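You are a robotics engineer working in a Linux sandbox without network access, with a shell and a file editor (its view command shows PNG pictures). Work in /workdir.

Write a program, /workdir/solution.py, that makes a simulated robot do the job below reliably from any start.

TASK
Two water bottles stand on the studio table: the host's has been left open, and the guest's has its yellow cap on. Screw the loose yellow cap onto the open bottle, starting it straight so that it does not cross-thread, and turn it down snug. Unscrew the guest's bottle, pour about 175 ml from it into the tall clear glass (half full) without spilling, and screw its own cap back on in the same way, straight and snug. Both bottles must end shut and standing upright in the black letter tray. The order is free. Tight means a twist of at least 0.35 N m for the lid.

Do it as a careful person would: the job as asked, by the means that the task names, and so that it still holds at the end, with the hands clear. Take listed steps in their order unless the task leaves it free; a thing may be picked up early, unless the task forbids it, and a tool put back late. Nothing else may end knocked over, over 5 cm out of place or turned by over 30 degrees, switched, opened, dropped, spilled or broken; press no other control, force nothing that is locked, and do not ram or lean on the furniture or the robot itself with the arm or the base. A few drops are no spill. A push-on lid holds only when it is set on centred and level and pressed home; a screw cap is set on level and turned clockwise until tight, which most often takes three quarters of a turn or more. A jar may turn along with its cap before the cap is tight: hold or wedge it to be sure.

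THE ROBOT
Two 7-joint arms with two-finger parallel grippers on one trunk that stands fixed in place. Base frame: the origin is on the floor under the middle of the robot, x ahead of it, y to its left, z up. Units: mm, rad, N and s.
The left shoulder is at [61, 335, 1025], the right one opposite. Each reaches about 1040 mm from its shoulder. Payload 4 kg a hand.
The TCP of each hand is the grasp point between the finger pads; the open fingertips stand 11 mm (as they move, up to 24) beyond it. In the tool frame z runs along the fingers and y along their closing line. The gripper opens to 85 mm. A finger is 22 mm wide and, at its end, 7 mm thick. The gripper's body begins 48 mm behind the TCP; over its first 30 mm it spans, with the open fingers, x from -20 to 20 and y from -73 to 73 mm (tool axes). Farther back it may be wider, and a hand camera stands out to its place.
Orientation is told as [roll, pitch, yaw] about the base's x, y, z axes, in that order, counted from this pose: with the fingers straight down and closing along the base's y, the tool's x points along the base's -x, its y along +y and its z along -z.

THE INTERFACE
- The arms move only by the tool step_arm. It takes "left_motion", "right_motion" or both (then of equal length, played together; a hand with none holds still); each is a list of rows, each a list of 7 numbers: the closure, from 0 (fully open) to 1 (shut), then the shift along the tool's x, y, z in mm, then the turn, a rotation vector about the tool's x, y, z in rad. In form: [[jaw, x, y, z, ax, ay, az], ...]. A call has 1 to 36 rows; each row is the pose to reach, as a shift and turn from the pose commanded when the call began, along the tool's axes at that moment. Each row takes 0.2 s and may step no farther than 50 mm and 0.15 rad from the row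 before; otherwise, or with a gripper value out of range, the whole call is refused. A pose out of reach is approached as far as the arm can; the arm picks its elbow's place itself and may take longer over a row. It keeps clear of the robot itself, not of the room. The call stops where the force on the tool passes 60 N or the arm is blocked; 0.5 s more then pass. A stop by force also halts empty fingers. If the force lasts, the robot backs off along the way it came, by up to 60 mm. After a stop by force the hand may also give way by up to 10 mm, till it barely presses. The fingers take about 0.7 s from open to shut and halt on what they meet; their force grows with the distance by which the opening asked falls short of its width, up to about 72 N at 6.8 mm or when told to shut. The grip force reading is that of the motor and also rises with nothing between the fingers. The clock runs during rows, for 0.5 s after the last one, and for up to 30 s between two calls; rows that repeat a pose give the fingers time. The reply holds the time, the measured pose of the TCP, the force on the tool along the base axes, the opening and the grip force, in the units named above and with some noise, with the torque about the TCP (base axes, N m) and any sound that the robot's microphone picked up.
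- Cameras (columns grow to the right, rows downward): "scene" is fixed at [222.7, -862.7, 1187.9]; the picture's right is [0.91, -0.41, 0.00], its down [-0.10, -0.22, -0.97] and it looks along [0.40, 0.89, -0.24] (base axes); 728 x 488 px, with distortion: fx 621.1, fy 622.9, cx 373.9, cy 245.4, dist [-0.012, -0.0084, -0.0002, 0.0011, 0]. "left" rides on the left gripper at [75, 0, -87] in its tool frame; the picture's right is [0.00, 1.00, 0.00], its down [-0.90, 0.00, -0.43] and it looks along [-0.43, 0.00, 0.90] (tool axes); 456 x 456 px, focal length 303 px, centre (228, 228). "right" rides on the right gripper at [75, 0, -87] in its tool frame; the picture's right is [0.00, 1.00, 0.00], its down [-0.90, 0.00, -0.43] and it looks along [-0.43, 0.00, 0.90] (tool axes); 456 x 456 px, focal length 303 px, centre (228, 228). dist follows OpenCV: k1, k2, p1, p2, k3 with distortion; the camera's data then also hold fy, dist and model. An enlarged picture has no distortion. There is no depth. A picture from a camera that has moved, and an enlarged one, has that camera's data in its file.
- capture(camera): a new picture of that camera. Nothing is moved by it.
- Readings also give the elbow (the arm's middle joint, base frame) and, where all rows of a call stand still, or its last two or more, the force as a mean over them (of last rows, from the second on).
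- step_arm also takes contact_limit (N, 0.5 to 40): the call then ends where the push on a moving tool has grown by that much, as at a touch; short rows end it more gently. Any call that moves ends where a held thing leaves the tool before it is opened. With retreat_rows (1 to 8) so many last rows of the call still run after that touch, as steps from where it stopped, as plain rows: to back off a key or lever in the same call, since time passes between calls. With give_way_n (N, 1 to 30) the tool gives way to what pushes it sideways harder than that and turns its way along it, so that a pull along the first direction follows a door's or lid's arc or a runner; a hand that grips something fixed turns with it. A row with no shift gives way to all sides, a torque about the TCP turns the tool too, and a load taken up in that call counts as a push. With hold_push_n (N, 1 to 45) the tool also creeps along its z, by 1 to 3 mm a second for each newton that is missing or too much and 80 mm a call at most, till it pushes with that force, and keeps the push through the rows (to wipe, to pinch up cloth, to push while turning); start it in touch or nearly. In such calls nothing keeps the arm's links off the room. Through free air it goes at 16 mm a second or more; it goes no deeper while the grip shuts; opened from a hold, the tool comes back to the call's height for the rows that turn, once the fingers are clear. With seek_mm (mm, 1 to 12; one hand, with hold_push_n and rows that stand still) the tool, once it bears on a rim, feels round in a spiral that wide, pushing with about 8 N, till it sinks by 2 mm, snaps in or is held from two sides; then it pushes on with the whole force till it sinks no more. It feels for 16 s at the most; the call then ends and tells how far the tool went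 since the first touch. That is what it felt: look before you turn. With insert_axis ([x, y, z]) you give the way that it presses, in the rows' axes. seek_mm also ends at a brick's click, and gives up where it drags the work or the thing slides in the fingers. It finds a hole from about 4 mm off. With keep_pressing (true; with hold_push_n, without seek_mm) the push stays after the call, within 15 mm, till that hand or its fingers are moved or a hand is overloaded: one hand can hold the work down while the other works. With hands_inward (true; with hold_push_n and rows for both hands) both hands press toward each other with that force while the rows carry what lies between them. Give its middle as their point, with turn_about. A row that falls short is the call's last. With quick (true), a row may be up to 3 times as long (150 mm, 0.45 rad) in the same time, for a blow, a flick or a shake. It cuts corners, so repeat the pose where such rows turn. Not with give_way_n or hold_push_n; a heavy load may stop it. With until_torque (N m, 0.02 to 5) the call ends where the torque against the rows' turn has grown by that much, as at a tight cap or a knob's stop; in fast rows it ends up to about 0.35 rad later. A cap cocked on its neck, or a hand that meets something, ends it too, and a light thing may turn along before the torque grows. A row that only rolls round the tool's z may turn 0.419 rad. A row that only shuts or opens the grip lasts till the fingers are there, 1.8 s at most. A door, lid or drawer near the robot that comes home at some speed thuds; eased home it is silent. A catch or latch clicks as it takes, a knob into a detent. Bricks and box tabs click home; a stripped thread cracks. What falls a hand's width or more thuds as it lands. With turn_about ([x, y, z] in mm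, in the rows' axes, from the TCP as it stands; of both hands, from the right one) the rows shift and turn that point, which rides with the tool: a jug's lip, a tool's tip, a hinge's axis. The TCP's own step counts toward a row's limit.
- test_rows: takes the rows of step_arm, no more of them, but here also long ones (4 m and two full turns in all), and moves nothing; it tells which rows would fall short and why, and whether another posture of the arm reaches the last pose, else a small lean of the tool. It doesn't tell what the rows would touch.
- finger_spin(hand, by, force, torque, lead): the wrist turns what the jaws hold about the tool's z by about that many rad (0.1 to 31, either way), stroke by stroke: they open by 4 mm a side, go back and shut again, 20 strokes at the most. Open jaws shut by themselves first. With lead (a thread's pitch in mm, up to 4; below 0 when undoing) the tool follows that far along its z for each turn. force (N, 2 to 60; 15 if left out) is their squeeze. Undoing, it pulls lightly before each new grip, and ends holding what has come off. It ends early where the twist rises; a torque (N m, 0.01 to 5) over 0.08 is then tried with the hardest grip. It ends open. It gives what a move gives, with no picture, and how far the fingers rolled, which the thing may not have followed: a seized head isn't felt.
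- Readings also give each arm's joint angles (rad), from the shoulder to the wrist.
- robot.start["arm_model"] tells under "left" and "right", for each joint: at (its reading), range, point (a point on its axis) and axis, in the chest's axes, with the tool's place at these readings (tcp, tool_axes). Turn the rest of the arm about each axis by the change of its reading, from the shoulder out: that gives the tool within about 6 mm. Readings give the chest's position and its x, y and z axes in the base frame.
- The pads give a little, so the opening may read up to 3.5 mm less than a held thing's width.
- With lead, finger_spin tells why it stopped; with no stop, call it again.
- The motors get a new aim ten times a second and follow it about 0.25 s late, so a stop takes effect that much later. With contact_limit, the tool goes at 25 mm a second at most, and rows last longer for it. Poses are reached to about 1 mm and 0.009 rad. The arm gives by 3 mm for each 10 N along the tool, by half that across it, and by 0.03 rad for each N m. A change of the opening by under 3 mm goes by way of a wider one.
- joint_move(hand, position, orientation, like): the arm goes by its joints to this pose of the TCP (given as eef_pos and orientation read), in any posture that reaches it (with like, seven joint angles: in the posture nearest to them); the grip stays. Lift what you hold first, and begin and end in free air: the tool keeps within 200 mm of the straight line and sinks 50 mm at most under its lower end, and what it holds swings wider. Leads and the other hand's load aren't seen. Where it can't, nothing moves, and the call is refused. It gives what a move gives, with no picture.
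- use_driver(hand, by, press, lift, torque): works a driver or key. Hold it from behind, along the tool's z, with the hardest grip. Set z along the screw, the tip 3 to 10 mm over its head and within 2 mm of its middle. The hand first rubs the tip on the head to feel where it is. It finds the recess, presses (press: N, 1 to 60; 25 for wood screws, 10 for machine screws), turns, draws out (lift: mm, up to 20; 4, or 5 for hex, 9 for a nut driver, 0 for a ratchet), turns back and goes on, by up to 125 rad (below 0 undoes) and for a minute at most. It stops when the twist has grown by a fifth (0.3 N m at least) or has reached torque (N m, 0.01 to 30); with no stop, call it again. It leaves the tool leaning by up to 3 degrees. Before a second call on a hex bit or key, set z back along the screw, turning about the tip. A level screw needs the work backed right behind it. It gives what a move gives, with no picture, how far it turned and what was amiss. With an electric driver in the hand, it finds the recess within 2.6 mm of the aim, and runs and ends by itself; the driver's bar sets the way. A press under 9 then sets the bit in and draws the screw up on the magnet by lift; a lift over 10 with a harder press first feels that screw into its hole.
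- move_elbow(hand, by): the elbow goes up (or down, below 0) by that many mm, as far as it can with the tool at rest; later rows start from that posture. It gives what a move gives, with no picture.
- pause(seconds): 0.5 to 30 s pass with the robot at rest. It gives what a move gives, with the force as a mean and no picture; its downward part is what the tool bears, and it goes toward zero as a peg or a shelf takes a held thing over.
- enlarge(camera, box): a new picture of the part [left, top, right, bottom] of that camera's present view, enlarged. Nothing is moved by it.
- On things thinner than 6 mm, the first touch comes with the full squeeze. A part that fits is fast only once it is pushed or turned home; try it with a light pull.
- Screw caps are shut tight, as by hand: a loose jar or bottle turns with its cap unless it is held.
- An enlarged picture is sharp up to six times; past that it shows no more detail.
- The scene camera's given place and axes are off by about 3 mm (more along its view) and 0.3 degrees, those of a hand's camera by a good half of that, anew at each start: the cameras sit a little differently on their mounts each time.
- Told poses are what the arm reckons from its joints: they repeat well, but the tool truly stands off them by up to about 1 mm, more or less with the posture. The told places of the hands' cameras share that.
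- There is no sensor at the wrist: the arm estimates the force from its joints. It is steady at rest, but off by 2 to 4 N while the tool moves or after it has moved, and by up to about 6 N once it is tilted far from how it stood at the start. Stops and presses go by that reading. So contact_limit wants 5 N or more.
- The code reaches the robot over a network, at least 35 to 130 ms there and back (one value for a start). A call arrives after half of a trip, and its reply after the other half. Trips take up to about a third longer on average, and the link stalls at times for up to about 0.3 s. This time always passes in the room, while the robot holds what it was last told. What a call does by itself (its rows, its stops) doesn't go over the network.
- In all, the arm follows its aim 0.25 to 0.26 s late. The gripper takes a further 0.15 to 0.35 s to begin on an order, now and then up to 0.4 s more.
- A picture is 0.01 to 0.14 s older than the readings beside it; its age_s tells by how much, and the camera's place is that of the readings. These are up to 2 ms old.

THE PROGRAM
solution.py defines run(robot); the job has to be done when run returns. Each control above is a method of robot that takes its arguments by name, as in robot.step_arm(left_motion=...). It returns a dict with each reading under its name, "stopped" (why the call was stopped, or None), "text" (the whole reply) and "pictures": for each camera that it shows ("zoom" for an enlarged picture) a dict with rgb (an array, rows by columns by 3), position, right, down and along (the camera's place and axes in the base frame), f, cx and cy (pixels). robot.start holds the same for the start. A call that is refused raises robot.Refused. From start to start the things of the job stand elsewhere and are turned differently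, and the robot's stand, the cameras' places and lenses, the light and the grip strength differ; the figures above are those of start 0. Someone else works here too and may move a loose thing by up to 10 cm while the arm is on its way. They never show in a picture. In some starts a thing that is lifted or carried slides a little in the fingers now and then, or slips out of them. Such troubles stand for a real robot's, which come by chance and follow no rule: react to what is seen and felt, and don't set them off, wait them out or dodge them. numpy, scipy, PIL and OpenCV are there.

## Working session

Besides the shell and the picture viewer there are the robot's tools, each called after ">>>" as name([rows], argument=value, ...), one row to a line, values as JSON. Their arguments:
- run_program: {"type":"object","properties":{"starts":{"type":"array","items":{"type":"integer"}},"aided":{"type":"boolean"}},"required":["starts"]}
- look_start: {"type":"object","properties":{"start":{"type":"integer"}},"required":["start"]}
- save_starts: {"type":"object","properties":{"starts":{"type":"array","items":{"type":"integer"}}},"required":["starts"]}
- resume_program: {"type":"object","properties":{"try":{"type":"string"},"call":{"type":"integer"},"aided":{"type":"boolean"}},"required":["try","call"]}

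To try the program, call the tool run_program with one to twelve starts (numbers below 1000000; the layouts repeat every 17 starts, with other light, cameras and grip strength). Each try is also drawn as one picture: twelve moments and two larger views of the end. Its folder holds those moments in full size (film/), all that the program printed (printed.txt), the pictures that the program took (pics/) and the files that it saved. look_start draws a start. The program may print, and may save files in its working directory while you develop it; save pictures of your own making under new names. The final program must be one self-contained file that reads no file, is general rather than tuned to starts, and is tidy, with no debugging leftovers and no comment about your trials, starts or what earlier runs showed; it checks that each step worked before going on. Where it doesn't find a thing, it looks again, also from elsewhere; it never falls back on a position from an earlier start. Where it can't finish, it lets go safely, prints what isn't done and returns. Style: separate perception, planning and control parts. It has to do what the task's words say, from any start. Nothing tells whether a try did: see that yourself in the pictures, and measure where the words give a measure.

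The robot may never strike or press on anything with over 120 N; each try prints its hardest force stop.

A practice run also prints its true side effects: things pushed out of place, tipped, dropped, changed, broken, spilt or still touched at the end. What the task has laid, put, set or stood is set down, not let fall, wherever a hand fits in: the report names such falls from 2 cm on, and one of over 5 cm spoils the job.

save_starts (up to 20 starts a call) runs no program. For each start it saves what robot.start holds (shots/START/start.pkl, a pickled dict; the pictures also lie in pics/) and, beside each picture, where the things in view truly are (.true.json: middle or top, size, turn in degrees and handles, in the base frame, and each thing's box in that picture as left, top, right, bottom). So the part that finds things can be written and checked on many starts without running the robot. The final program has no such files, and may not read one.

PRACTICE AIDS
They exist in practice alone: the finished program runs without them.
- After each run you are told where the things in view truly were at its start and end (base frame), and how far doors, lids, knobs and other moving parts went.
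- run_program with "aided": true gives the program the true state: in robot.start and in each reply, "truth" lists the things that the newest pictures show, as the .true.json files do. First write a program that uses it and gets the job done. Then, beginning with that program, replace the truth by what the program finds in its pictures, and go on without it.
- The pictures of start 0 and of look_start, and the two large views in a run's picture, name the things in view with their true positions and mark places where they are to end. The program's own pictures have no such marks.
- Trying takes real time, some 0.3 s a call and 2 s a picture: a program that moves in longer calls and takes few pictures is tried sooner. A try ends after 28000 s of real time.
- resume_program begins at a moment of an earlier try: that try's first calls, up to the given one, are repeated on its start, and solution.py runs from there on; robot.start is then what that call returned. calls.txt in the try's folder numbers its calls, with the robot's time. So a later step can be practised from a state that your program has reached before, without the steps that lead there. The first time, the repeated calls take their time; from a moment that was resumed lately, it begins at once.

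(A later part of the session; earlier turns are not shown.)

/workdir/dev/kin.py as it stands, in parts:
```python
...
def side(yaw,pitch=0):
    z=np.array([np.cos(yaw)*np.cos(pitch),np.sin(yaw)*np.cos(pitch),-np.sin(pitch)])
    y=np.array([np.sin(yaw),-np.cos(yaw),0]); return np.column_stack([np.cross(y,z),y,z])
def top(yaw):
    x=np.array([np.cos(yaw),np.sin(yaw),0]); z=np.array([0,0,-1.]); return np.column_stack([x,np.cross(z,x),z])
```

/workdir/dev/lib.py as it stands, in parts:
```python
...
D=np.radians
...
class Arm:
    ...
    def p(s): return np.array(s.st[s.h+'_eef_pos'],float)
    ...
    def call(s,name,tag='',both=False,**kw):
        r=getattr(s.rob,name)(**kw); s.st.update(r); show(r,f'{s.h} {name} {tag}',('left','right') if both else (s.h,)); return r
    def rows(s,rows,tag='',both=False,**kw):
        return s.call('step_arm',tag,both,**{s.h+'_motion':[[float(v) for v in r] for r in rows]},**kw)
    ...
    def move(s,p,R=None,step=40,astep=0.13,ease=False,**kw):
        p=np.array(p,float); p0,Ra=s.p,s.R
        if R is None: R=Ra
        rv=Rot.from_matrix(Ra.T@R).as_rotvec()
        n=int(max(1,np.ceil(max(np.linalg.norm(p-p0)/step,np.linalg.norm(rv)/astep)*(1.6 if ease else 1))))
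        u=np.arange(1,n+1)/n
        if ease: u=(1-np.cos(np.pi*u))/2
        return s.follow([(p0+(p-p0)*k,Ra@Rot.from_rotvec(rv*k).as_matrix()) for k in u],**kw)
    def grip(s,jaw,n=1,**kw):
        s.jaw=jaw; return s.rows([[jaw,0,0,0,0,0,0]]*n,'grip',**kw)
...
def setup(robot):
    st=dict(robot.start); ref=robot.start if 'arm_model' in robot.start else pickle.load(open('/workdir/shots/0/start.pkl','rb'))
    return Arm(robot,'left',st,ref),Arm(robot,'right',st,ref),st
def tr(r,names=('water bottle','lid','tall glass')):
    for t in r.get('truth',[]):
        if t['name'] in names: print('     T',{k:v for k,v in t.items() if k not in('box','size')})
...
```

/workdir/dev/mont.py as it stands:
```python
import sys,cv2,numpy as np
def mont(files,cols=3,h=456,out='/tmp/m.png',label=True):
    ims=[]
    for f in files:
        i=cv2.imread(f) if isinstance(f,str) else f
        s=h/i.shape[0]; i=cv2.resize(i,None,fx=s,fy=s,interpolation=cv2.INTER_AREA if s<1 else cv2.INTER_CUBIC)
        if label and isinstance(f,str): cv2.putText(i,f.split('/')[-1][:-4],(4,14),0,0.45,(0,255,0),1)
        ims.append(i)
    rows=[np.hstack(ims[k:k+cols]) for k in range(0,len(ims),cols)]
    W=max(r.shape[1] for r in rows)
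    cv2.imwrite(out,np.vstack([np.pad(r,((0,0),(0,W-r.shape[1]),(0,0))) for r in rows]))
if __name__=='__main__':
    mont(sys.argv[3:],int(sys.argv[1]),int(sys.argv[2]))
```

>>> run_program(starts=[0], aided=true)

```text
start 0: the program ran to its end; ended at 40 s after 35 calls; force stops 0; side effects: water is still touched; water/cap is still touched; picture: runs/003_start0/film.png
truly, at the start (base frame, mm): water bottle middle [648.0, -359.0, 856.0], turned 138.0 degrees; letter tray middle [570.0, -50.0, 782.0], turned 0.0 degrees; water bottle middle [537.0, 204.0, 856.0], turned -65.0 degrees; tall glass middle [626.0, 311.0, 825.0], turned 60.0 degrees; lid middle [537.0, 204.0, 960.0], turned -65.0 degrees; guest boom swivel middle [754.0, 121.0, 847.0], turned to -0.0 degrees (shut 0.0, open 40.0)
truly, at the end (base frame, mm): water bottle middle [648.0, -359.0, 857.0], turned 139.0 degrees; letter tray middle [570.0, -50.0, 782.0], turned 0.0 degrees; water bottle middle [537.0, 204.0, 856.0], turned -65.0 degrees; tall glass middle [626.0, 311.0, 825.0], turned 60.0 degrees; lid middle [648.0, -359.0, 963.0], turned -90.0 degrees; binder clip middle [760.0, -340.0, 758.0], turned -70.0 degrees; host boom swivel middle [764.0, -237.0, 847.0], turned to -0.0 degrees (shut 0.0, open 40.0); memory card middle [746.0, -502.0, 751.0], turned -98.0 degrees; pen middle [830.0, -410.0, 755.0], turned -86.0 degrees; memory card middle [741.0, -547.0, 751.0], turned -78.0 degrees; recording console cord middle [754.0, -634.0, 758.0]; recording console plug middle [833.0, -596.0, 755.0], turned -90.0 degrees; guest gain knob middle [663.0, -685.0, 789.0], turned to 135.0 degrees (shut 0.0, open 270.0); guest mute button middle [622.0,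 -685.0, 783.0], slid to -0.0 (shut 0.0, open 2.0); guest fader middle [590.0, -685.0, 788.0], slid to 60.0 (shut 0.0, open 60.0); host gain knob middle [663.0, -735.0, 789.0], turned to 135.0 degrees (shut 0.0, open 270.0)
truly, parts that move: guest boom swivel turns from 0 (shut) to 40 (open) degrees: -0 at the start, -0 to -0 on the way, -0 at the end; host boom swivel turns from 0 (shut) to 40 (open) degrees: -0 at the start, -0 to -0 on the way, -0 at the end; guest fader slides from 0 (shut) to 60 (open) mm: 60 at the start, 60 to 60 on the way, 60 at the end; guest mute button slides from 0 (shut) to 2 (open) mm: -0 at the start, -0 to -0 on the way, -0 at the end; guest gain knob turns from 0 (shut) to 270 (open) degrees: 135 at the start, 135 to 135 on the way, 135 at the end; host fader slides from 0 (shut) to 60 (open) mm: 60 at the start, 60 to 60 on the way, 60 at the end; host boom arm turns from 0 (shut) to 45 (open) degrees: -0 at the start, -0 to -0 on the way, -0 at the end; host mute button slides from 0 (shut) to 2 (open) mm: -0 at the start, -0 to -0 on the way, -0 at the end
ottle', 'centre': [537.0, 204.0, 856.0], 'yaw': -65.0, 'tilt': 0, 'foot_top_z': [750.0, 963.0]}
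     T {'name': 'tall glass', 'centre': [626.0, 311.0, 825.0], 'yaw': 60.0, 'tilt': 0, 'foot_top_z': [750.0, 900.0]}
     T {'name': 'lid', 'centre': [647.0, -360.0, 973.0], 'yaw': -91.0, 'tilt': 0, 'foot_top_z': [967.0, 980.0]}
     T {'name': 'water bottle', 'centre': [648.0, -359.0, 856.0], 'yaw': 139.0, 'tilt': 0, 'foot_top_z': [750.0, 963.0]}
     T {'name': 'water bottle', 'centre': [537.0, 204.0, 856.0], 'yaw': -65.0, 'tilt': 0, 'foot_top_z': [750.0, 963.0]}
     T {'name': 'tall glass', 'centre': [626.0, 311.0, 825.0], 'yaw': 60.0, 'tilt': 0, 'foot_top_z': [750.0, 900.0]}
     T {'name': 'lid', 'centre': [647.0, -360.0, 973.0], 'yaw': -91.0, 'tilt': 0, 'foot_top_z': [967.0, 980.0]}
[right step_arm ] t=39.4 stop=stopped in row 10 (right hand): the force on the tool changed by as much as was asked; the commanded pose now lies on the row's line, as far along as the tool got
   l p=[647.9, -358.6, 864.9] o=[0.004, 1.356, 2.274] F=[0.6, -0.4, -0.2] M=[0.19, -0.01, 0.21] w=61.6 g=8.5 q=[0.848, 1.227, -0.019, 1.196, 0.021, -0.637, 0.003]
   r p=[648.1, -359.2, 982.6] o=[0.002, -0.001, -3.14] F=[2.0, -0.9, 1.6] M=[0.11, 0.34, -0.07] w=31.6 g=20.5 q=[-0.031, 0.723, 0.045, 1.002, -0.028, 1.419, 0.07]
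   EXTRA {"right joints allow a turn about the tool's z of": [3.491, -3.316], 'stopped in row 10 (right hand)': "the force on the tool changed by as much as was asked; the commanded pose now lies on the row's line, as far along as the tool got"}
     T {'name': 'water bottle', 'centre': [648.0, -359.0, 857.0], 'yaw': 139.0, 'tilt': 0, 'foot_top_z': [750.0, 963.0]}
     T {'name': 'water bottle', 'centre': [537.0, 204.0, 856.0], 'yaw': -65.0, 'tilt': 0, 'foot_top_z': [750.0, 963.0]}
     T {'name': 'tall glass', 'centre': [626.0, 311.0, 825.0], 'yaw': 60.0, 'tilt': 0, 'foot_top_z': [750.0, 900.0]}
     T {'name': 'lid', 'centre': [648.0, -359.0, 963.0], 'yaw': -90.0, 'tilt': 0, 'foot_top_z': [956.0, 970.0]}
     T {'name': 'water bottle', 'centre': [648.0, -359.0, 857.0], 'yaw': 139.0, 'tilt': 0, 'foot_top_z': [750.0, 963.0]}
     T {'name': 'water bottle', 'centre': [537.0, 204.0, 856.0], 'yaw': -65.0, 'tilt': 0, 'foot_top_z': [750.0, 963.0]}
     T {'name': 'tall glass', 'centre': [626.0, 311.0, 825.0], 'yaw': 60.0, 'tilt': 0, 'foot_top_z': [750.0, 900.0]}
     T {'name': 'lid', 'centre': [648.0, -359.0, 963.0], 'yaw': -90.0, 'tilt': 0, 'foot_top_z': [956.0, 970.0]}
```

```bash
cd /workdir; grep -v "^     T" runs/003_start0/printed.txt | cut -c1-220; P=runs/003_start0/pics; ls $P/*.png | xargs -n1 basename | tr '\n' ' '; python3 dev/mont.py 5 330 $(ls $P/*.png | grep -v 000_ | grep -v scene | grep -v zoom)
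```

```text
ik [-0.002  0.184  0.002  1.479 -0.     1.479  0.004] 2.7669748659302414e-06
[right joint_move ] t=8.3 stop=None
   r p=[450.2, -330.0, 1099.8] o=[-0.004, -0.004, -3.136] F=[-0.2, 0.2, -0.9] M=[0.24, 0.03, -0.04] w=85.2 g=0.0 q=[0.014, 0.187, 0.024, 1.477, -0.007, 1.482, 0.016]
[right step_arm ] t=10.2 stop=None
   r p=[500.8, -320.2, 870.5] o=[0.002, 0.0, 3.141] F=[0.0, -1.1, -0.3] M=[0.37, -0.06, 0.06] w=85.2 g=0.0 q=[0.031, 0.517, 0.016, 1.789, -0.009, 0.838, -0.01]
   EXTRA {"right joints allow a turn about the tool's z of": [4.014, -4.189]}
[right step_arm grip] t=11.8 stop=None
   r p=[500.5, -320.7, 870.0] o=[0.004, 0.005, 3.135] F=[0.32, -1.25, -0.65] M=[0.28, -0.02, -0.05] w=51.2 g=0.1 q=[0.033, 0.513, 0.019, 1.798, -0.009, 0.827, -0.017]
   EXTRA {"right joints allow a turn about the tool's z of": [4.014, -4.189]}
[right step_arm ] t=13.4 stop=None
   r p=[499.9, -320.3, 776.1] o=[0.004, 0.0, -3.14] F=[0.2, -0.1, -0.6] M=[0.16, 0.09, 0.26] w=51.2 g=0.1 q=[0.031, 0.691, 0.014, 1.873, -0.01, 0.578, -0.009]
   EXTRA {"right joints allow a turn about the tool's z of": [4.014, -4.014]}
[right step_arm grip] t=14.9 stop=None
   r p=[499.9, -320.2, 776.2] o=[0.004, 0.002, -3.14] F=[0.33, -0.13, -0.58] M=[0.26, 0.1, 0.16] w=31.6 g=20.1 q=[0.031, 0.689, 0.014, 1.874, -0.01, 0.576, -0.009]
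   EXTRA {"right joints allow a turn about the tool's z of": [4.014, -4.014]}
[right step_arm ] t=16.5 stop=None
   r p=[500.5, -320.7, 901.0] o=[0.0, 0.0, -3.14] F=[1.2, 0.3, -1.0] M=[0.01, 0.19, -0.12] w=31.6 g=20.8 q=[0.028, 0.468, 0.014, 1.751, -0.009, 0.922, -0.009]
   EXTRA {"right joints allow a turn about the tool's z of": [4.014, -4.189]}
[right step_arm ] t=18.6 stop=None
   r p=[479.6, -420.7, 1080.0] o=[0.0, 0.0, -3.14] F=[1.7, 0.5, -1.7] M=[0.08, 0.1, -0.23] w=31.6 g=20.4 q=[-0.171, 0.283, 0.063, 1.415, -0.017, 1.445, 0.234]
   EXTRA {"right joints allow a turn about the tool's z of": [3.491, -2.967]}
ik [ 0.846  0.625 -0.01   1.798  0.028 -0.643 -0.013] 3.5812309951823556e-06
[left joint_move ] t=26.6 stop=None
   l p=[551.6, -244.1, 1064.6] o=[-0.003, 1.361, 2.265] F=[0.0, -1.7, -0.6] M=[0.27, 0.05, 0.22] w=85.2 g=0.1 q=[0.84, 0.627, -0.021, 1.798, 0.021, -0.644, -0.002]
[left step_arm ] t=28.5 stop=None
   l p=[596.5, -298.1, 865.7] o=[-0.007, 1.365, 2.263] F=[0.0, -1.7, 0.5] M=[0.45, 0.03, 0.12] w=85.2 g=0.1 q=[0.845, 1.121, -0.019, 1.545, 0.019, -0.888, 0.01]
   EXTRA {"left joints allow a turn about the tool's z of": [4.887, -5.411]}
[left step_arm ] t=30.2 stop=None
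   l p=[648.0, -358.8, 864.4] o=[0.014, 1.356, 2.283] F=[-0.1, -2.5, -0.6] M=[0.27, 0.1, 0.24] w=85.2 g=0.0 q=[0.848, 1.227, -0.021, 1.196, 0.023, -0.637, 0.002]
   EXTRA {"left joints allow a turn about the tool's z of": [5.934, -5.76]}
[left step_arm grip] t=32.0 stop=None
   l p=[648.0, -358.7, 864.9] o=[0.012, 1.358, 2.281] F=[-0.45, -1.11, -0.3] M=[0.27, -0.02, 0.22] w=61.6 g=8.2 q=[0.848, 1.227, -0.021, 1.196, 0.023, -0.637, 0.002]
   EXTRA {"left joints allow a turn about the tool's z of": [5.934, -5.76]}
[right step_arm ] t=33.9 stop=None
   r p=[648.0, -358.6, 1079.4] o=[0.0, -0.005, -3.14] F=[-1.2, -1.1, -0.8] M=[0.22, -0.33, -0.09] w=31.6 g=20.1 q=[-0.033, 0.726, 0.052, 0.684, -0.033, 1.737, 0.068]
   EXTRA {"right joints allow a turn about the tool's z of": [3.316, -3.142]}
[right step_arm ] t=35.0 stop=None
   l p=[648.0, -358.7, 864.9] o=[0.005, 1.356, 2.274] F=[-1.8, -2.9, 1.0] M=[0.46, 0.05, 0.62] w=61.6 g=8.3 q=[0.848, 1.227, -0.019, 1.196, 0.021, -0.637, 0.003]
   r p=[649.2, -358.7, 1005.9] o=[0.004, 0.007, -3.14] F=[0.9, -0.2, 1.2] M=[0.07, 0.07, 0.05] w=31.6 g=20.1 q=[-0.03, 0.71, 0.047, 0.951, -0.028, 1.473, 0.07]
   EXTRA {"right joints allow a turn about the tool's z of": [3.491, -3.316]}
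[right step_arm ] t=36.1 stop=None
   l p=[648.0, -358.7, 864.9] o=[0.004, 1.356, 2.274] F=[-2.7, -1.8, 1.3] M=[0.48, 0.05, 0.64] w=61.6 g=8.2 q=[0.848, 1.227, -0.019, 1.196, 0.021, -0.637, 0.003]
   r p=[647.4, -360.0, 992.7] o=[0.0, 0.0, 3.133] F=[0.7, -0.5, -1.2] M=[0.18, 0.22, -0.07] w=31.6 g=19.7 q=[-0.033, 0.716, 0.047, 0.981, -0.031, 1.445, 0.065]
   EXTRA {"right joints allow a turn about the tool's z of": [3.491, -3.316]}
[right step_arm ] t=39.4 stop=stopped in row 10 (right hand): the force on the tool changed by as much as was asked; the commanded pose now lies on the row's line, as far along as the tool got
   l p=[647.9, -358.6, 864.9] o=[0.004, 1.356, 2.274] F=[0.6, -0.4, -0.2] M=[0.19, -0.01, 0.21] w=61.6 g=8.5 q=[0.848, 1.227, -0.019, 1.196, 0.021, -0.637, 0.003]
   r p=[648.1, -359.2, 982.6] o=[0.002, -0.001, -3.14] F=[2.0, -0.9, 1.6] M=[0.11, 0.34, -0.07] w=31.6 g=20.5 q=[-0.031, 0.723, 0.045, 1.002, -0.028, 1.419, 0.07]
   EXTRA {"right joints allow a turn about the tool's z of": [3.491, -3.316], 'stopped in row 10 (right hand)': "the force on the tool changed by as much as was asked; the commanded pose now lies on the row's line, as fa
000_left.png 000_right.png 000_scene.png 003_right.png 005_right.png 009_right.png 011_right.png 013_right.png 018_left.png 020_left.png 022_left.png 025_left.png 026_scene.png 028_right.png 030_right.png 031_left.png 033_right.png 034_left.png 035_zoom.png 036_scene.png 038_right.png 039_left.png 040_zoom.png 
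```

View /tmp/m.png

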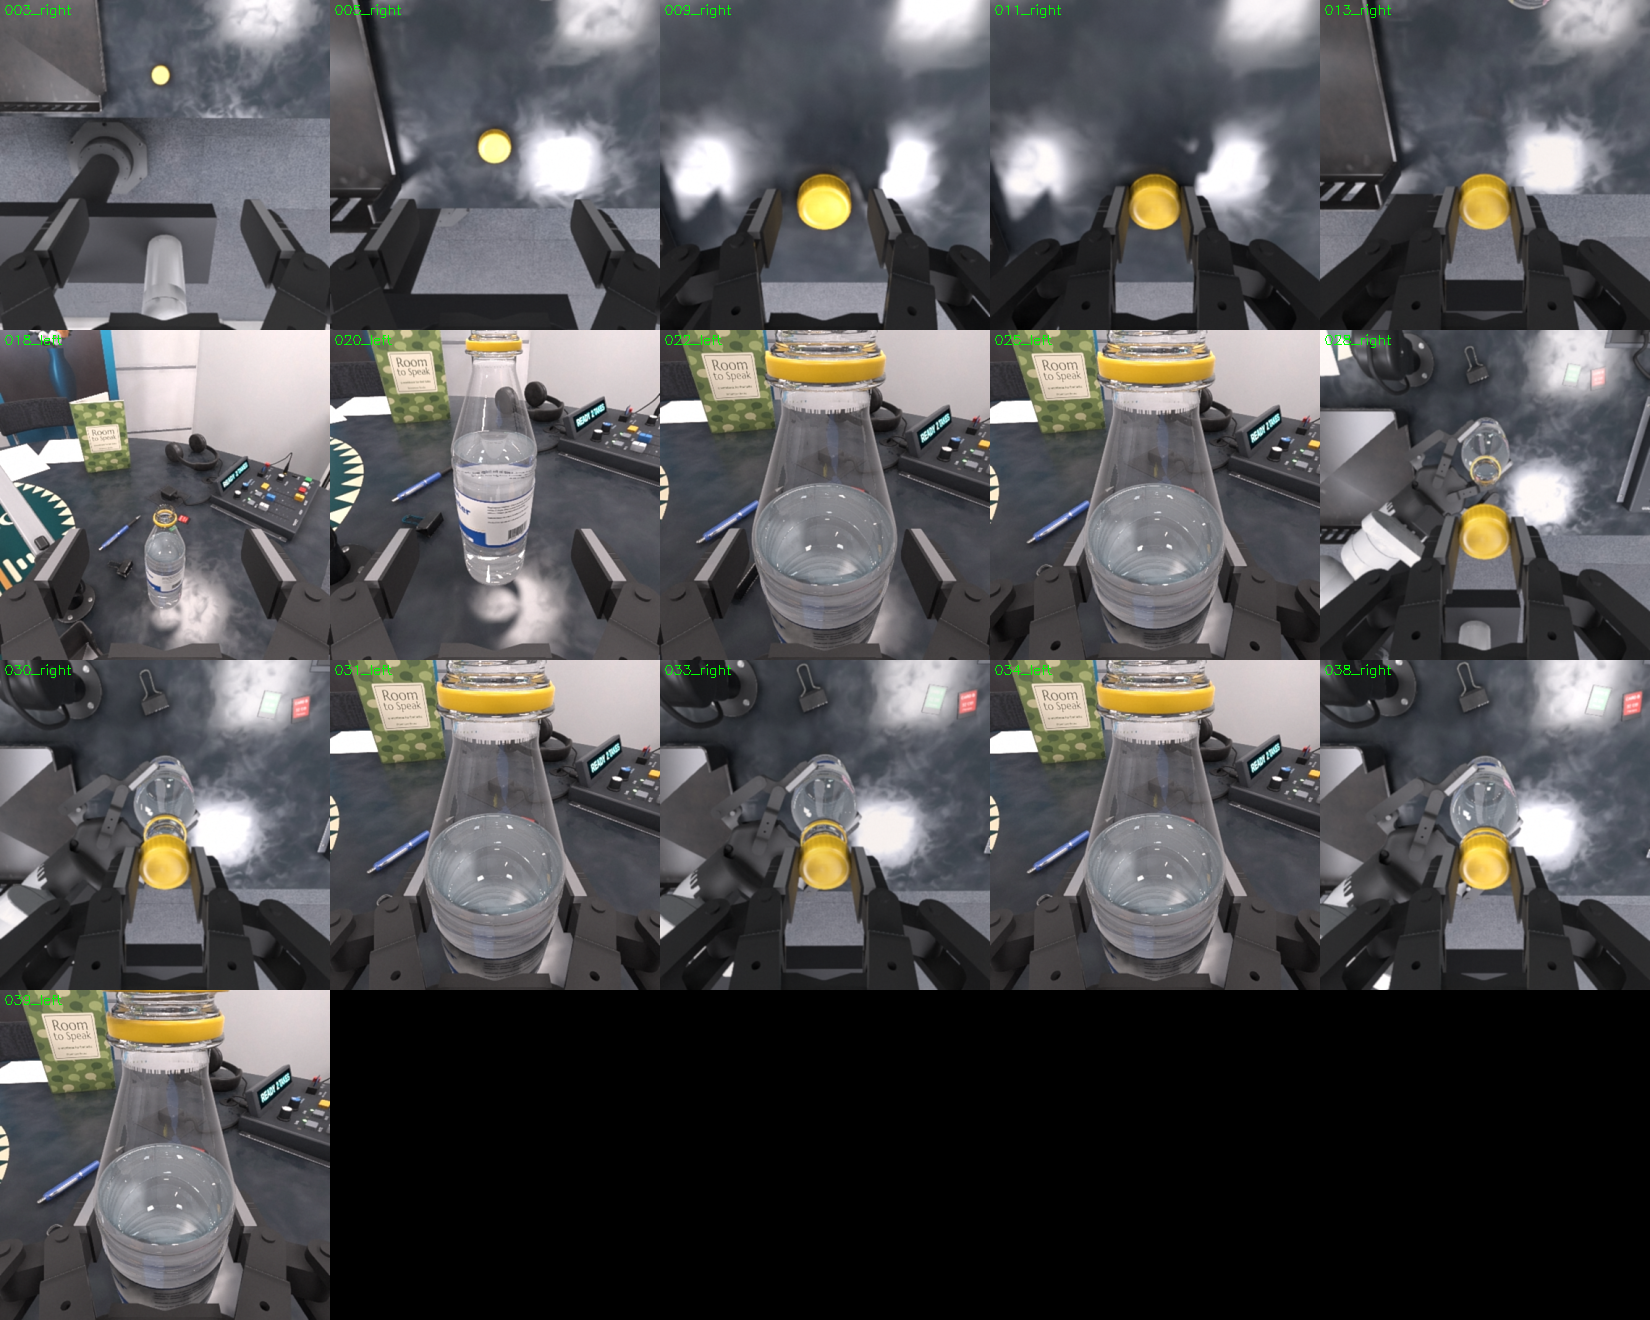

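```bash
cd /workdir; P=runs/003_start0/pics; python3 dev/mont.py 2 440 $P/035_zoom.png $P/040_zoom.png $P/036_scene.png $P/026_scene.png; cat runs/003_start0/calls.txt | tail -8
```

```text
28 36.2 s capture
29 36.4 s capture
30 36.5 s enlarge
31 36.7 s capture
32 39.4 s step_arm
33 39.5 s capture
34 39.6 s capture
35 39.7 s enlarge
```

View /tmp/m.png

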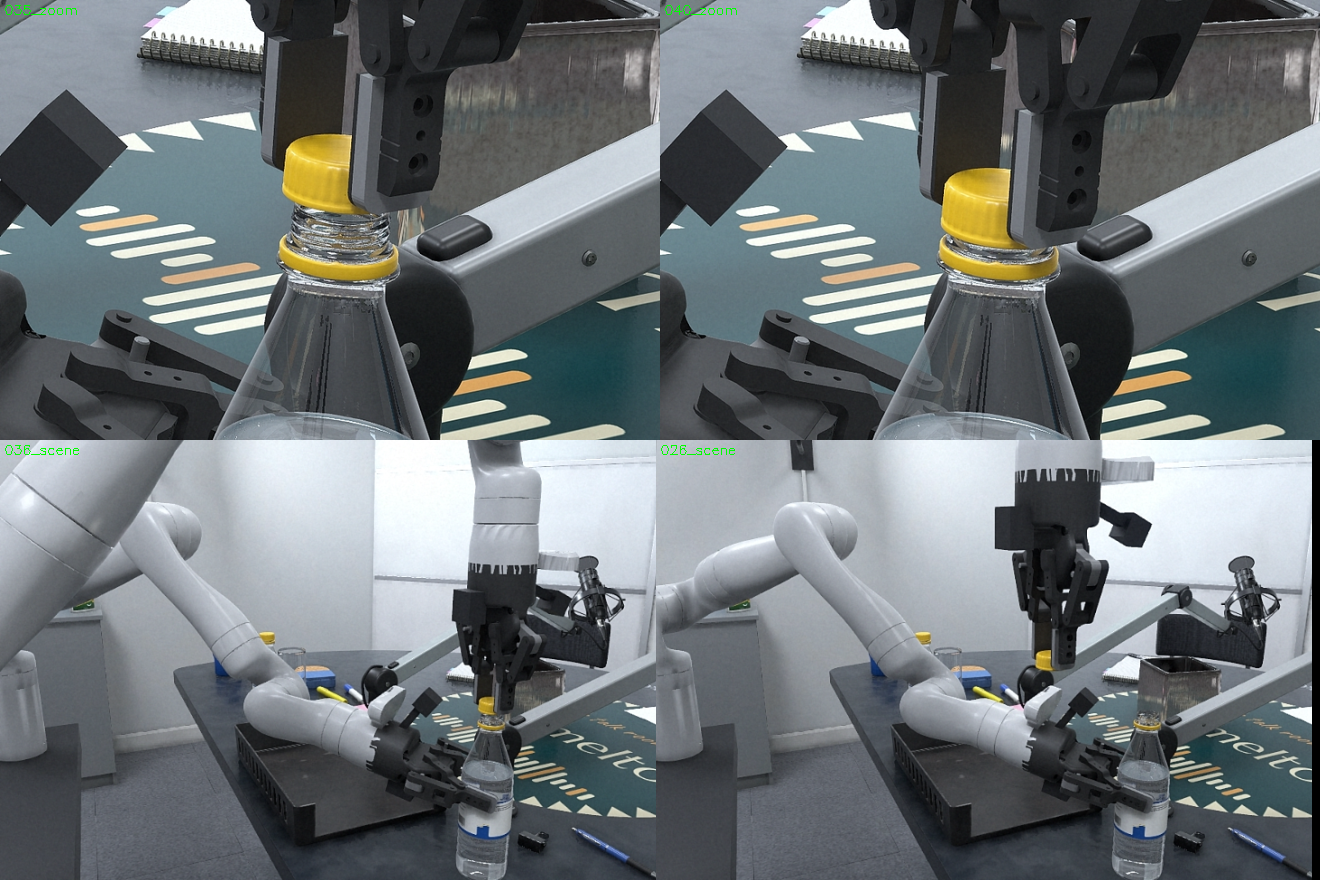

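```bash
cd /workdir; cat > solution.py <<'E'
import sys; sys.path.insert(0,'/workdir/dev')
from lib import *
def run(robot):
    print(robot.start.keys())
    L,R,st=setup(robot)
    def cap(c):
        r=robot.capture(camera=c); tr(r,('lid','water bottle')); return r['pictures'][c]
    R.call('pause',seconds=0.5,both=True)
    L.grip(0.33,1); R.grip(0.70,1)
    def turn(a,n,**kw):
        r=R.rows([[R.jaw,0,0,0,0,0,a*k/n] for k in range(1,n+1)],f'turn {a}',**kw); 
        print([(t['name'][:3],t['centre'],t['yaw'],t['tilt']) for t in r['truth'] if t['name'] in('lid','water bottle') and t['centre'][1]<-200]); return r
    for k in range(3): turn(-0.8,3,hold_push_n=6)
    for k in range(7):
        r=turn(0.75,3,hold_push_n=6,until_torque=0.5)
        if r['stopped']: break
    cap('right'); cap('left')
    r=R.call('finger_spin',hand='right',by=6.0,force=40,torque=0.6,lead=3.0,both=True); print(r['text']); tr(r)
    cap('right'); cap('left')
E
```

```text
(no output)
```

>>> resume_program(try="runs/003_start0", call=35, aided=true)

```text
start 0: the program ran to its end; ended at 76 s after 18 calls; force stops 0; side effects: water is still touched; picture: runs/004_start0/film.png
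truly, at the start (base frame, mm): water bottle middle [648.0, -359.0, 856.0], turned 138.0 degrees; letter tray middle [570.0, -50.0, 782.0], turned 0.0 degrees; water bottle middle [537.0, 204.0, 856.0], turned -65.0 degrees; tall glass middle [626.0, 311.0, 825.0], turned 60.0 degrees; lid middle [537.0, 204.0, 960.0], turned -65.0 degrees; guest boom swivel middle [754.0, 121.0, 847.0], turned to -0.0 degrees (shut 0.0, open 40.0)
truly, at the end (base frame, mm): water bottle middle [647.0, -357.0, 857.0], turned 138.0 degrees; letter tray middle [570.0, -50.0, 782.0], turned 0.0 degrees; water bottle middle [537.0, 204.0, 856.0], turned -65.0 degrees; tall glass middle [626.0, 311.0, 825.0], turned 60.0 degrees; lid middle [647.0, -357.0, 960.0], turned 0.0 degrees; binder clip middle [760.0, -340.0, 758.0], turned -70.0 degrees; host boom swivel middle [764.0, -237.0, 847.0], turned to -0.0 degrees (shut 0.0, open 40.0); memory card middle [746.0, -502.0, 751.0], turned -98.0 degrees; pen middle [830.0, -410.0, 755.0], turned -86.0 degrees; memory card middle [741.0, -547.0, 751.0], turned -78.0 degrees; recording console cord middle [754.0, -634.0, 758.0]; recording console plug middle [833.0, -596.0, 755.0], turned -90.0 degrees; guest gain knob middle [663.0, -685.0, 789.0], turned to 135.0 degrees (shut 0.0, open 270.0); guest mute button middle [622.0, -685.0, 783.0], slid to -0.0 (shut 0.0, open 2.0); guest fader middle [590.0, -685.0, 788.0], slid to 60.0 (shut 0.0, open 60.0); index card middle [780.0, -50.0, 750.0], its own corners [[739.0, 11.0, 750.0], [745.0, -116.0, 750.0], [821.0, -112.0, 750.0], [815.0, 15.0, 750.0]], 100% lying open
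truly, parts that move: guest boom swivel turns from 0 (shut) to 40 (open) degrees: -0 at the start, -0 to -0 on the way, -0 at the end; host boom swivel turns from 0 (shut) to 40 (open) degrees: -0 at the start, -0 to -0 on the way, -0 at the end; host boom arm turns from 0 (shut) to 45 (open) degrees: -0 at the start, -0 to -0 on the way, -0 at the end; guest gain knob turns from 0 (shut) to 270 (open) degrees: 135 at the start, 135 to 135 on the way, 135 at the end; guest mute button slides from 0 (shut) to 2 (open) mm: -0 at the start, -0 to -0 on the way, -0 at the end; guest fader slides from 0 (shut) to 60 (open) mm: 60 at the start, 60 to 60 on the way, 60 at the end
er_spin ] t=75.2 stop=the twist at the wrist rose to the torque asked for
   l p=[648.4, -358.5, 865.0] o=[0.008, 1.36, 2.262] F=[-0.37, -2.6, -0.53] M=[0.09, 0.05, 0.3] w=60.1 g=27.3 q=[0.833, 1.229, -0.033, 1.196, 0.061, -0.641, -0.012]
   r p=[647.4, -358.2, 977.5] o=[0.021, -0.017, 0.456] F=[0.26, -0.01, -0.13] M=[0.21, -0.05, 0.04] w=46.0 g=0.0 q=[0.213, 0.759, 0.621, 1.044, -0.443, 1.452, -2.365]
   EXTRA {'fingers rolled': 0.017, 'strokes': 2}
time: 75.2
left_eef_pos: [648.4, -358.5, 865.0]
left_orientation: [0.008, 1.36, 2.262]
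left_ft_force: [-0.8, -2.7, -0.6]
left_mean force: [-0.37, -2.6, -0.53]
left_moment: [0.09, 0.05, 0.3]
left_grip_width: 60.1
left_grip_force: 27.3
left_joint angles: [0.833, 1.229, -0.033, 1.196, 0.061, -0.641, -0.012]
left_elbow: [330.0, 40.0, 1165.9]
right_eef_pos: [647.4, -358.2, 977.5]
right_orientation: [0.021, -0.017, 0.456]
right_ft_force: [0.8, -0.2, -0.3]
right_mean force: [0.26, -0.01, -0.13]
right_moment: [0.21, -0.05, 0.04]
right_grip_width: 46.0
right_grip_force: 0.0
right_joint angles: [0.213, 0.759, 0.621, 1.044, -0.443, 1.452, -2.365]
right_elbow: [347.1, -274.2, 1326.8]
chest position: [-0.0, 0.0, 1024.7]
chest axes: [[1.0, 0.0, 0.0], [0.0, 1.0, 0.0], [0.0, 0.0, 1.0]]
fingers rolled: 0.017
strokes: 2
stopped: the twist at the wrist rose to the torque asked for
     T {'name': 'water bottle', 'centre': [647.0, -357.0, 857.0], 'yaw': 138.0, 'tilt': 0, 'foot_top_z': [750.0, 963.0]}
     T {'name': 'water bottle', 'centre': [537.0, 204.0, 856.0], 'yaw': -65.0, 'tilt': 0, 'foot_top_z': [750.0, 963.0]}
     T {'name': 'tall glass', 'centre': [626.0, 311.0, 825.0], 'yaw': 60.0, 'tilt': 0, 'foot_top_z': [750.0, 900.0]}
     T {'name': 'lid', 'centre': [647.0, -357.0, 960.0], 'yaw': 0.0, 'tilt': 0, 'foot_top_z': [954.0, 967.0]}
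     T {'name': 'water bottle', 'centre': [647.0, -357.0, 857.0], 'yaw': 138.0, 'tilt': 0, 'foot_top_z': [750.0, 963.0]}
     T {'name': 'water bottle', 'centre': [537.0, 204.0, 856.0], 'yaw': -65.0, 'tilt': 0, 'foot_top_z': [750.0, 963.0]}
     T {'name': 'lid', 'centre': [647.0, -357.0, 960.0], 'yaw': 0.0, 'tilt': 0, 'foot_top_z': [954.0, 967.0]}
     T {'name': 'water bottle', 'centre': [647.0, -357.0, 857.0], 'yaw': 138.0, 'tilt': 0, 'foot_top_z': [750.0, 963.0]}
     T {'name': 'water bottle', 'centre': [537.0, 204.0, 856.0], 'yaw': -65.0, 'tilt': 0, 'foot_top_z': [750.0, 963.0]}
     T {'name': 'lid', 'centre': [647.0, -357.0, 960.0], 'yaw': 0.0, 'tilt': 0, 'foot_top_z': [954.0, 967.0]}
```

```bash
cd /workdir; grep -v "^     T" runs/004_start0/printed.txt | cut -c1-330 | head -56; P=runs/004_start0/pics; python3 dev/mont.py 4 400 $(ls $P/*.png | tail -4)
```

```text
dict_keys(['stopped', 'text', 'time', 'left_eef_pos', 'left_orientation', 'left_ft_force', 'left_moment', 'left_grip_width', 'left_grip_force', 'left_joint angles', 'left_elbow', 'right_eef_pos', 'right_orientation', 'right_ft_force', 'right_moment', 'right_grip_width', 'right_grip_force', 'right_joint angles', 'right_elbow', 'c
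[right pause ] t=40.9 stop=None
   l p=[647.8, -358.6, 865.0] o=[0.005, 1.356, 2.274] F=[0.52, -0.22, -0.38] M=[0.15, -0.06, 0.22] w=61.6 g=7.9 q=[0.848, 1.227, -0.019, 1.196, 0.021, -0.637, 0.003]
   r p=[648.3, -359.1, 982.8] o=[0.002, -0.002, -3.14] F=[2.13, -0.96, 1.18] M=[0.1, 0.39, -0.09] w=31.6 g=20.3 q=[-0.031, 0.723, 0.045, 1.002, -0.028, 1.419, 0.07]
[left step_arm grip] t=42.1 stop=None
   l p=[647.6, -358.6, 865.0] o=[0.002, 1.356, 2.271] F=[0.32, -1.3, -0.42] M=[0.38, 0.05, 0.21] w=60.1 g=29.5 q=[0.848, 1.225, -0.019, 1.197, 0.021, -0.637, 0.003]
   EXTRA {"left joints allow a turn about the tool's z of": [5.934, -5.76]}
[right step_arm grip] t=43.6 stop=None
   r p=[648.1, -359.8, 982.7] o=[-0.002, 0.002, -3.142] F=[2.29, -0.92, 0.82] M=[0.03, 0.4, -0.11] w=31.6 g=46.8 q=[-0.035, 0.721, 0.044, 1.005, -0.031, 1.415, 0.073]
   EXTRA {"right joints allow a turn about the tool's z of": [3.491, -3.316]}
[right step_arm turn -0.8] t=45.6 stop=None
   r p=[648.2, -358.4, 982.4] o=[-0.005, 0.012, -2.354] F=[0.6, 0.9, 5.2] M=[0.29, 0.37, -0.71] w=31.2 g=40.0 q=[-0.119, 0.728, -0.136, 1.004, 0.079, 1.412, 0.791]
   EXTRA {"right joints allow a turn about the tool's z of": [4.363, -2.618]}
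[('wat', [647.0, -358.0, 857.0], 147.0, 0), ('lid', [648.0, -358.0, 963.0], -78.0, 0)]
[right step_arm turn -0.8] t=47.4 stop=None
   r p=[648.3, -359.4, 981.3] o=[0.005, 0.012, -1.564] F=[0.2, 0.3, 5.6] M=[0.42, 0.3, -0.82] w=31.6 g=43.4 q=[-0.197, 0.744, -0.314, 1.004, 0.201, 1.417, 1.51]
   EXTRA {"right joints allow a turn about the tool's z of": [5.061, -1.745]}
[('wat', [648.0, -359.0, 857.0], 148.0, 0), ('lid', [648.0, -359.0, 963.0], -77.0, 0)]
[right step_arm turn -0.8] t=49.2 stop=None
   r p=[647.8, -359.0, 980.3] o=[0.012, 0.011, -0.772] F=[-1.7, -0.4, 6.1] M=[0.39, 0.14, -0.83] w=31.2 g=40.6 q=[-0.271, 0.773, -0.489, 0.998, 0.321, 1.438, 2.232]
   EXTRA {"right joints allow a turn about the tool's z of": [5.934, -0.873]}
[('wat', [648.0, -359.0, 857.0], 149.0, 0), ('lid', [648.0, -359.0, 963.0], -76.0, 0)]
[right step_arm turn 0.75] t=51.0 stop=None
   r p=[648.4, -358.7, 980.1] o=[0.009, 0.012, -1.485] F=[-1.3, 1.1, 6.3] M=[-0.09, -0.12, 0.01] w=31.6 g=41.1 q=[-0.204, 0.745, -0.332, 1.009, 0.211, 1.41, 1.581]
   EXTRA {"right joints allow a turn about the tool's z of": [5.236, -1.745]}
[('wat', [648.0, -359.0, 857.0], 147.0, 0), ('lid', [649.0, -359.0, 963.0], -117.0, 0)]
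[right step_arm turn 0.75] t=52.7 stop=None
   r p=[648.6, -359.1, 979.6] o=[0.007, 0.012, -2.234] F=[-1.3, 0.8, 6.7] M=[-0.05, -0.27, -0.13] w=31.6 g=40.3 q=[-0.127, 0.724, -0.161, 1.021, 0.103, 1.391, 0.897]
   EXTRA {"right joints allow a turn about the tool's z of": [4.363, -2.443]}
[('wat', [648.0, -359.0, 857.0], 147.0, 0), ('lid', [649.0, -359.0, 962.0], -160.0, 1)]
[right step_arm turn 0.75] t=54.4 stop=None
   r p=[648.0, -359.4, 979.0] o=[0.002, 0.01, -2.985] F=[0.1, -2.3, 6.6] M=[-0.07, 0.13, -0.07] w=31.6 g=40.5 q=[-0.049, 0.716, 0.009, 1.028, -0.007, 1.388, 0.213]
   EXTRA {"right joints allow a turn about the tool's z of": [3.665, -3.142]}
[('wat', [648.0, -359.0, 857.0], 147.0, 0), ('lid', [648.0, -360.0, 962.0], 157.0, 1)]
[right step_arm turn 0.75] t=56.2 stop=None
   r p=[648.3, -359.6, 978.5] o=[0.001, 0.0, 2.552] F=[-1.4, -0.2, 5.7] M=[-0.39, 0.09, 0.0] w=31.2 g=40.2 q=[0.028, 0.724, 0.176, 1.016, -0.117, 1.41, -0.466]
   EXTRA {"right joints allow a turn about the tool's z of": [2.967, -4.014]}
[('wat', [648.0, -359.0, 857.0], 147.0, 0), ('lid', [648.0, -360.0, 961.0], 114.0, 1)]
[right step_arm turn 0.75] t=58.0 stop=None
   r p=[647.5, -359.4, 978.0] o=[0.003, -0.006, 1.797] F=[-0.6, 1.6, 3.6] M=[-0.28, 0.3, -0.05] w=31.2 g=40.0 q=[0.099, 0.735, 0.34, 1.019, -0.232, 1.426, -1.15]
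   EXTRA {"right joints allow a turn about the tool's z of": [2.094, -4.712]}
[('wat', [647.0, -359.0, 857.0], 147.0, 0), ('lid', [647.0, -359.0, 961.0], 71.0, 0)]
[right step_arm turn 0.75] t=59.7 stop=None
   r p=[647.5, -359.1, 977.5] o=[0.011, -0.009, 1.055] F=[0.0, 1.7, 5.2] M=[-0.03, 0.48, 0.01] w=31.2 g=40.9 q=[0.164, 0.752, 0.501, 1.021, -0.349, 1.449, -1.826]
   EXTRA {"right joints allow a turn about the tool's z of": [1.396, -5.411]}
[('wat', [648.0, -358.0, 857.0], 147.0, 0), ('lid', [648.0, -358.0, 960.0], 29.0, 0)]
[right step_arm turn 0.75] t=61.4 stop=stopped in row 3 (right hand): the torque grew by the amount asked; the commanded pose is now the measured one
   r p=[648.2, -358.5, 977.1] o=[0.012, -0.014, 0.572] F=[0.2, -1.0, -0.9] M=[0.24, 0.21, -0.27] w=30.8 g=39.0 q=[0.208, 0.759, 0.602, 1.042, -0.422, 1.447, -2.26]
   EXTRA {"right joints allow a turn about the tool's z of": [0.873, -5.934], 'stopped in row 3 (right hand)': 'the torque grew by the amount asked; the commanded pose is now the measured one'}
[('wat', [648.0, -358.0, 857.0], 144.0, 0), ('lid', [648.0, -358.0, 960.0], 7.0, 0)]
[right finger_spin ] t=75.2 stop=the twist at the wrist rose to the torque asked for
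   l p=[648.4, -358.5, 865.0] o=[0.008, 1.36, 2.262] F=[-0.37, -2.6, -0.53] M=[0.09, 0.05, 0.3] w=60.1 g=27.3 q=[0.833, 1.229, -0.033, 1.196, 0.061, -0.641, -0.012]
   r p=[647.4, -358.2, 977.5] o=[0.021, -0.017, 0.456] F=[0.26, -0.01, -0.13] M=[0.21, -0.05, 0.04] w=46.0 g=0.0 q=[0.213, 0.759, 0.621, 1.044, -0.443, 1.452, -2.365]
   EXTRA {'fingers rolled': 0.017, 'strokes': 2}
time: 75.2
left_eef_pos: [648.4, -358.5, 865.0]
```

View /tmp/m.png

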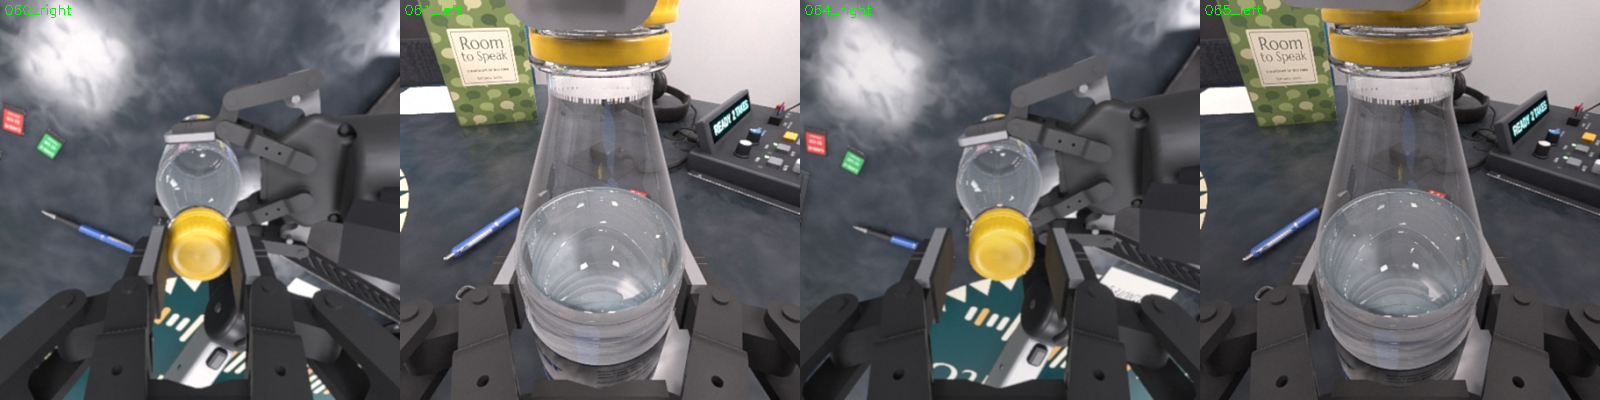

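```bash
cd /workdir; tail -3 runs/004_start0/calls.txt; cat > solution.py <<'E'
import sys; sys.path.insert(0,'/workdir/dev')
from lib import *
def run(robot):
    L,R,st=setup(robot); sc=pickle.load(open('/workdir/shots/0/start.pkl','rb'))['pictures']['scene']
    def cap(c):
        r=robot.capture(camera=c); tr(r); return r['pictures'][c]
    R.jaw=0.3; L.jaw=0.33
    R.move(R.p+[0,0,120]); R.move([450,-400,1130],top(-1.5))
    yaw=D(-50); S=side(yaw,D(12)); h=np.array([np.cos(yaw),np.sin(yaw),0])
    L.call('pause',seconds=1)
    L.move(L.p+[0,0,30],S,step=20,ease=True); L.call('pause',seconds=1); cap('left')
    L.move(L.p+[0,0,60],S,step=30,ease=True)
    L.move([590,-150,955],S,ease=True); cap('left')
    L.move([590,-150,882],S,ease=True); L.call('pause',seconds=1)
    L.move([590,-150,860],S,step=1.5,contact_limit=6); L.call('pause',seconds=1); cap('left')
    L.grip(0); cap('left'); L.move(L.p-h*90+[0,0,20]); cap('left'); L.move(L.p+[0,0,180])
    B=np.array([537,204,750.]); yaw=D(-15); S=side(yaw,D(12)); h=np.array([np.cos(yaw),np.sin(yaw),0]); G=B+[0,0,115]
    L.move(G-h*110+[0,0,210],S); cap('left')
    L.move(G-h*80,S); cap('left')
    L.move(G,S,step=20); L.grip(0.34); cap('left')
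    L.move(L.p+[0,0,90],S,step=30,ease=True)
    yaw=D(-35); S=side(yaw,D(12))
    L.move([530,-10,955],S,ease=True)
    L.move([530,-10,880],S,ease=True)
    L.move([530,-10,860],S,step=1.5,contact_limit=6); cap('left')
    R.move([530,-10,1070],top(-2.5)); cap('right')
    R.move([530,-10,L.p[2]+113.5],top(-2.5),step=20); cap('right')
    R.grip(0.72,both=True); cap('right'); cap('left')
    def turn(a,n,dz=0,**kw):
        r=R.rows([[R.jaw,0,0,dz*k/n,0,0,a*k/n] for k in range(1,n+1)],f'turn {a}',both=True,**kw); 
        print([(t['name'][:3],t['centre'],t['yaw'],t['tilt']) for t in r['truth'] if t['name'] in('lid','water bottle') and abs(t['centre'][1]+10)<30]); return r
    for k in range(5): turn(-0.05,1)
    for k in range(5): turn(-0.8,3,-0.7)
    for k in range(4): turn(-0.3,2,-0.5)
    cap('right'); cap('left')
    R.move(R.p+[0,0,20],step=3,contact_limit=12,both=True); cap('right'); cap('left')
E
```

```text
51 75.2 s finger_spin
52 75.3 s capture
53 75.5 s capture
```

>>> resume_program(try="runs/004_start0", call=53, aided=true)

```text
start 0: the program ran to its end; ended at 142 s after 57 calls; force stops 0; side effects: none; picture: runs/005_start0/film.png
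truly, at the start (base frame, mm): water bottle middle [648.0, -359.0, 856.0], turned 138.0 degrees; letter tray middle [570.0, -50.0, 782.0], turned 0.0 degrees; water bottle middle [537.0, 204.0, 856.0], turned -65.0 degrees; tall glass middle [626.0, 311.0, 825.0], turned 60.0 degrees; lid middle [537.0, 204.0, 960.0], turned -65.0 degrees; guest boom swivel middle [754.0, 121.0, 847.0], turned to -0.0 degrees (shut 0.0, open 40.0)
truly, at the end (base frame, mm): water bottle middle [589.0, -149.0, 860.0], turned 139.0 degrees; letter tray middle [570.0, -50.0, 782.0], turned 0.0 degrees; water bottle middle [537.0, 204.0, 856.0], turned -65.0 degrees; tall glass middle [626.0, 311.0, 825.0], turned 60.0 degrees; lid middle [589.0, -149.0, 964.0], turned 1.0 degrees; lid middle [537.0, 204.0, 960.0], turned -65.0 degrees; guest boom swivel middle [754.0, 121.0, 847.0], turned to -0.0 degrees (shut 0.0, open 40.0); index card middle [780.0, -50.0, 750.0], its own corners [[739.0, 11.0, 750.0], [745.0, -116.0, 750.0], [821.0, -112.0, 750.0], [815.0, 15.0, 750.0]], 100% lying open; host boom swivel middle [764.0, -237.0, 847.0], turned to -0.0 degrees (shut 0.0, open 40.0); sticky notes middle [780.0, 235.0, 755.0], turned -84.0 degrees; binder clip middle [760.0, -340.0, 758.0], turned -70.0 degrees; highlighter middle [752.0, 369.0, 758.0], turned 8.0 degrees
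truly, parts that move: guest boom swivel turns from 0 (shut) to 40 (open) degrees: -0 at the start, -0 to -0 on the way, -0 at the end; host boom swivel turns from 0 (shut) to 40 (open) degrees: -0 at the start, -0 to -0 on the way, -0 at the end; guest gain knob turns from 0 (shut) to 270 (open) degrees: 135 at the start, 135 to 135 on the way, 135 at the end; guest mute button slides from 0 (shut) to 2 (open) mm: -0 at the start, -0 to -0 on the way, -0 at the end; guest fader slides from 0 (shut) to 60 (open) mm: 60 at the start, 60 to 60 on the way, 60 at the end; host gain knob turns from 0 (shut) to 270 (open) degrees: 135 at the start, 135 to 135 on the way, 135 at the end; host boom arm turns from 0 (shut) to 45 (open) degrees: -0 at the start, -0 to -0 on the way, -0 at the end
me': 'tall glass', 'centre': [626.0, 311.0, 825.0], 'yaw': 60.0, 'tilt': 0, 'foot_top_z': [750.0, 900.0]}
     T {'name': 'lid', 'centre': [589.0, -149.0, 964.0], 'yaw': 1.0, 'tilt': 0, 'foot_top_z': [957.0, 970.0]}
     T {'name': 'lid', 'centre': [537.0, 204.0, 960.0], 'yaw': -65.0, 'tilt': 0, 'foot_top_z': [953.0, 966.0]}
     T {'name': 'water bottle', 'centre': [589.0, -149.0, 860.0], 'yaw': 139.0, 'tilt': 0, 'foot_top_z': [754.0, 967.0]}
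     T {'name': 'water bottle', 'centre': [537.0, 204.0, 856.0], 'yaw': -65.0, 'tilt': 0, 'foot_top_z': [750.0, 963.0]}
     T {'name': 'tall glass', 'centre': [626.0, 311.0, 825.0], 'yaw': 60.0, 'tilt': 0, 'foot_top_z': [750.0, 900.0]}
     T {'name': 'lid', 'centre': [589.0, -149.0, 964.0], 'yaw': 1.0, 'tilt': 0, 'foot_top_z': [957.0, 970.0]}
     T {'name': 'lid', 'centre': [537.0, 204.0, 960.0], 'yaw': -65.0, 'tilt': 0, 'foot_top_z': [953.0, 966.0]}
[right step_arm ] t=141.4 stop=None
   l p=[530.1, -10.1, 860.5] o=[-0.002, 1.363, 2.534] F=[-1.3, -2.0, -1.5] M=[0.17, -0.02, 0.42] w=56.4 g=0.0 q=[0.272, 1.175, -0.476, 2.353, 0.033, -1.665, 0.459]
   r p=[529.3, -8.8, 999.9] o=[0.007, -0.003, -0.195] F=[0.1, -0.6, -1.9] M=[0.21, 0.0, -0.2] w=24.1 g=0.1 q=[0.12, 1.054, -1.522, 1.047, 1.096, 1.775, 1.74]
   EXTRA {"right joints allow a turn about the tool's z of": [5.236, -1.396]}
     T {'name': 'water bottle', 'centre': [589.0, -149.0, 860.0], 'yaw': 139.0, 'tilt': 0, 'foot_top_z': [754.0, 967.0]}
     T {'name': 'water bottle', 'centre': [537.0, 204.0, 856.0], 'yaw': -65.0, 'tilt': 0, 'foot_top_z': [750.0, 963.0]}
     T {'name': 'tall glass', 'centre': [626.0, 311.0, 825.0], 'yaw': 60.0, 'tilt': 0, 'foot_top_z': [750.0, 900.0]}
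     T {'name': 'lid', 'centre': [589.0, -149.0, 964.0], 'yaw': 1.0, 'tilt': 0, 'foot_top_z': [957.0, 970.0]}
     T {'name': 'lid', 'centre': [537.0, 204.0, 960.0], 'yaw': -65.0, 'tilt': 0, 'foot_top_z': [953.0, 966.0]}
     T {'name': 'water bottle', 'centre': [589.0, -149.0, 860.0], 'yaw': 139.0, 'tilt': 0, 'foot_top_z': [754.0, 967.0]}
     T {'name': 'water bottle', 'centre': [537.0, 204.0, 856.0], 'yaw': -65.0, 'tilt': 0, 'foot_top_z': [750.0, 963.0]}
     T {'name': 'tall glass', 'centre': [626.0, 311.0, 825.0], 'yaw': 60.0, 'tilt': 0, 'foot_top_z': [750.0, 900.0]}
     T {'name': 'lid', 'centre': [589.0, -149.0, 964.0], 'yaw': 1.0, 'tilt': 0, 'foot_top_z': [957.0, 970.0]}
     T {'name': 'lid', 'centre': [537.0, 204.0, 960.0], 'yaw': -65.0, 'tilt': 0, 'foot_top_z': [953.0, 966.0]}
```

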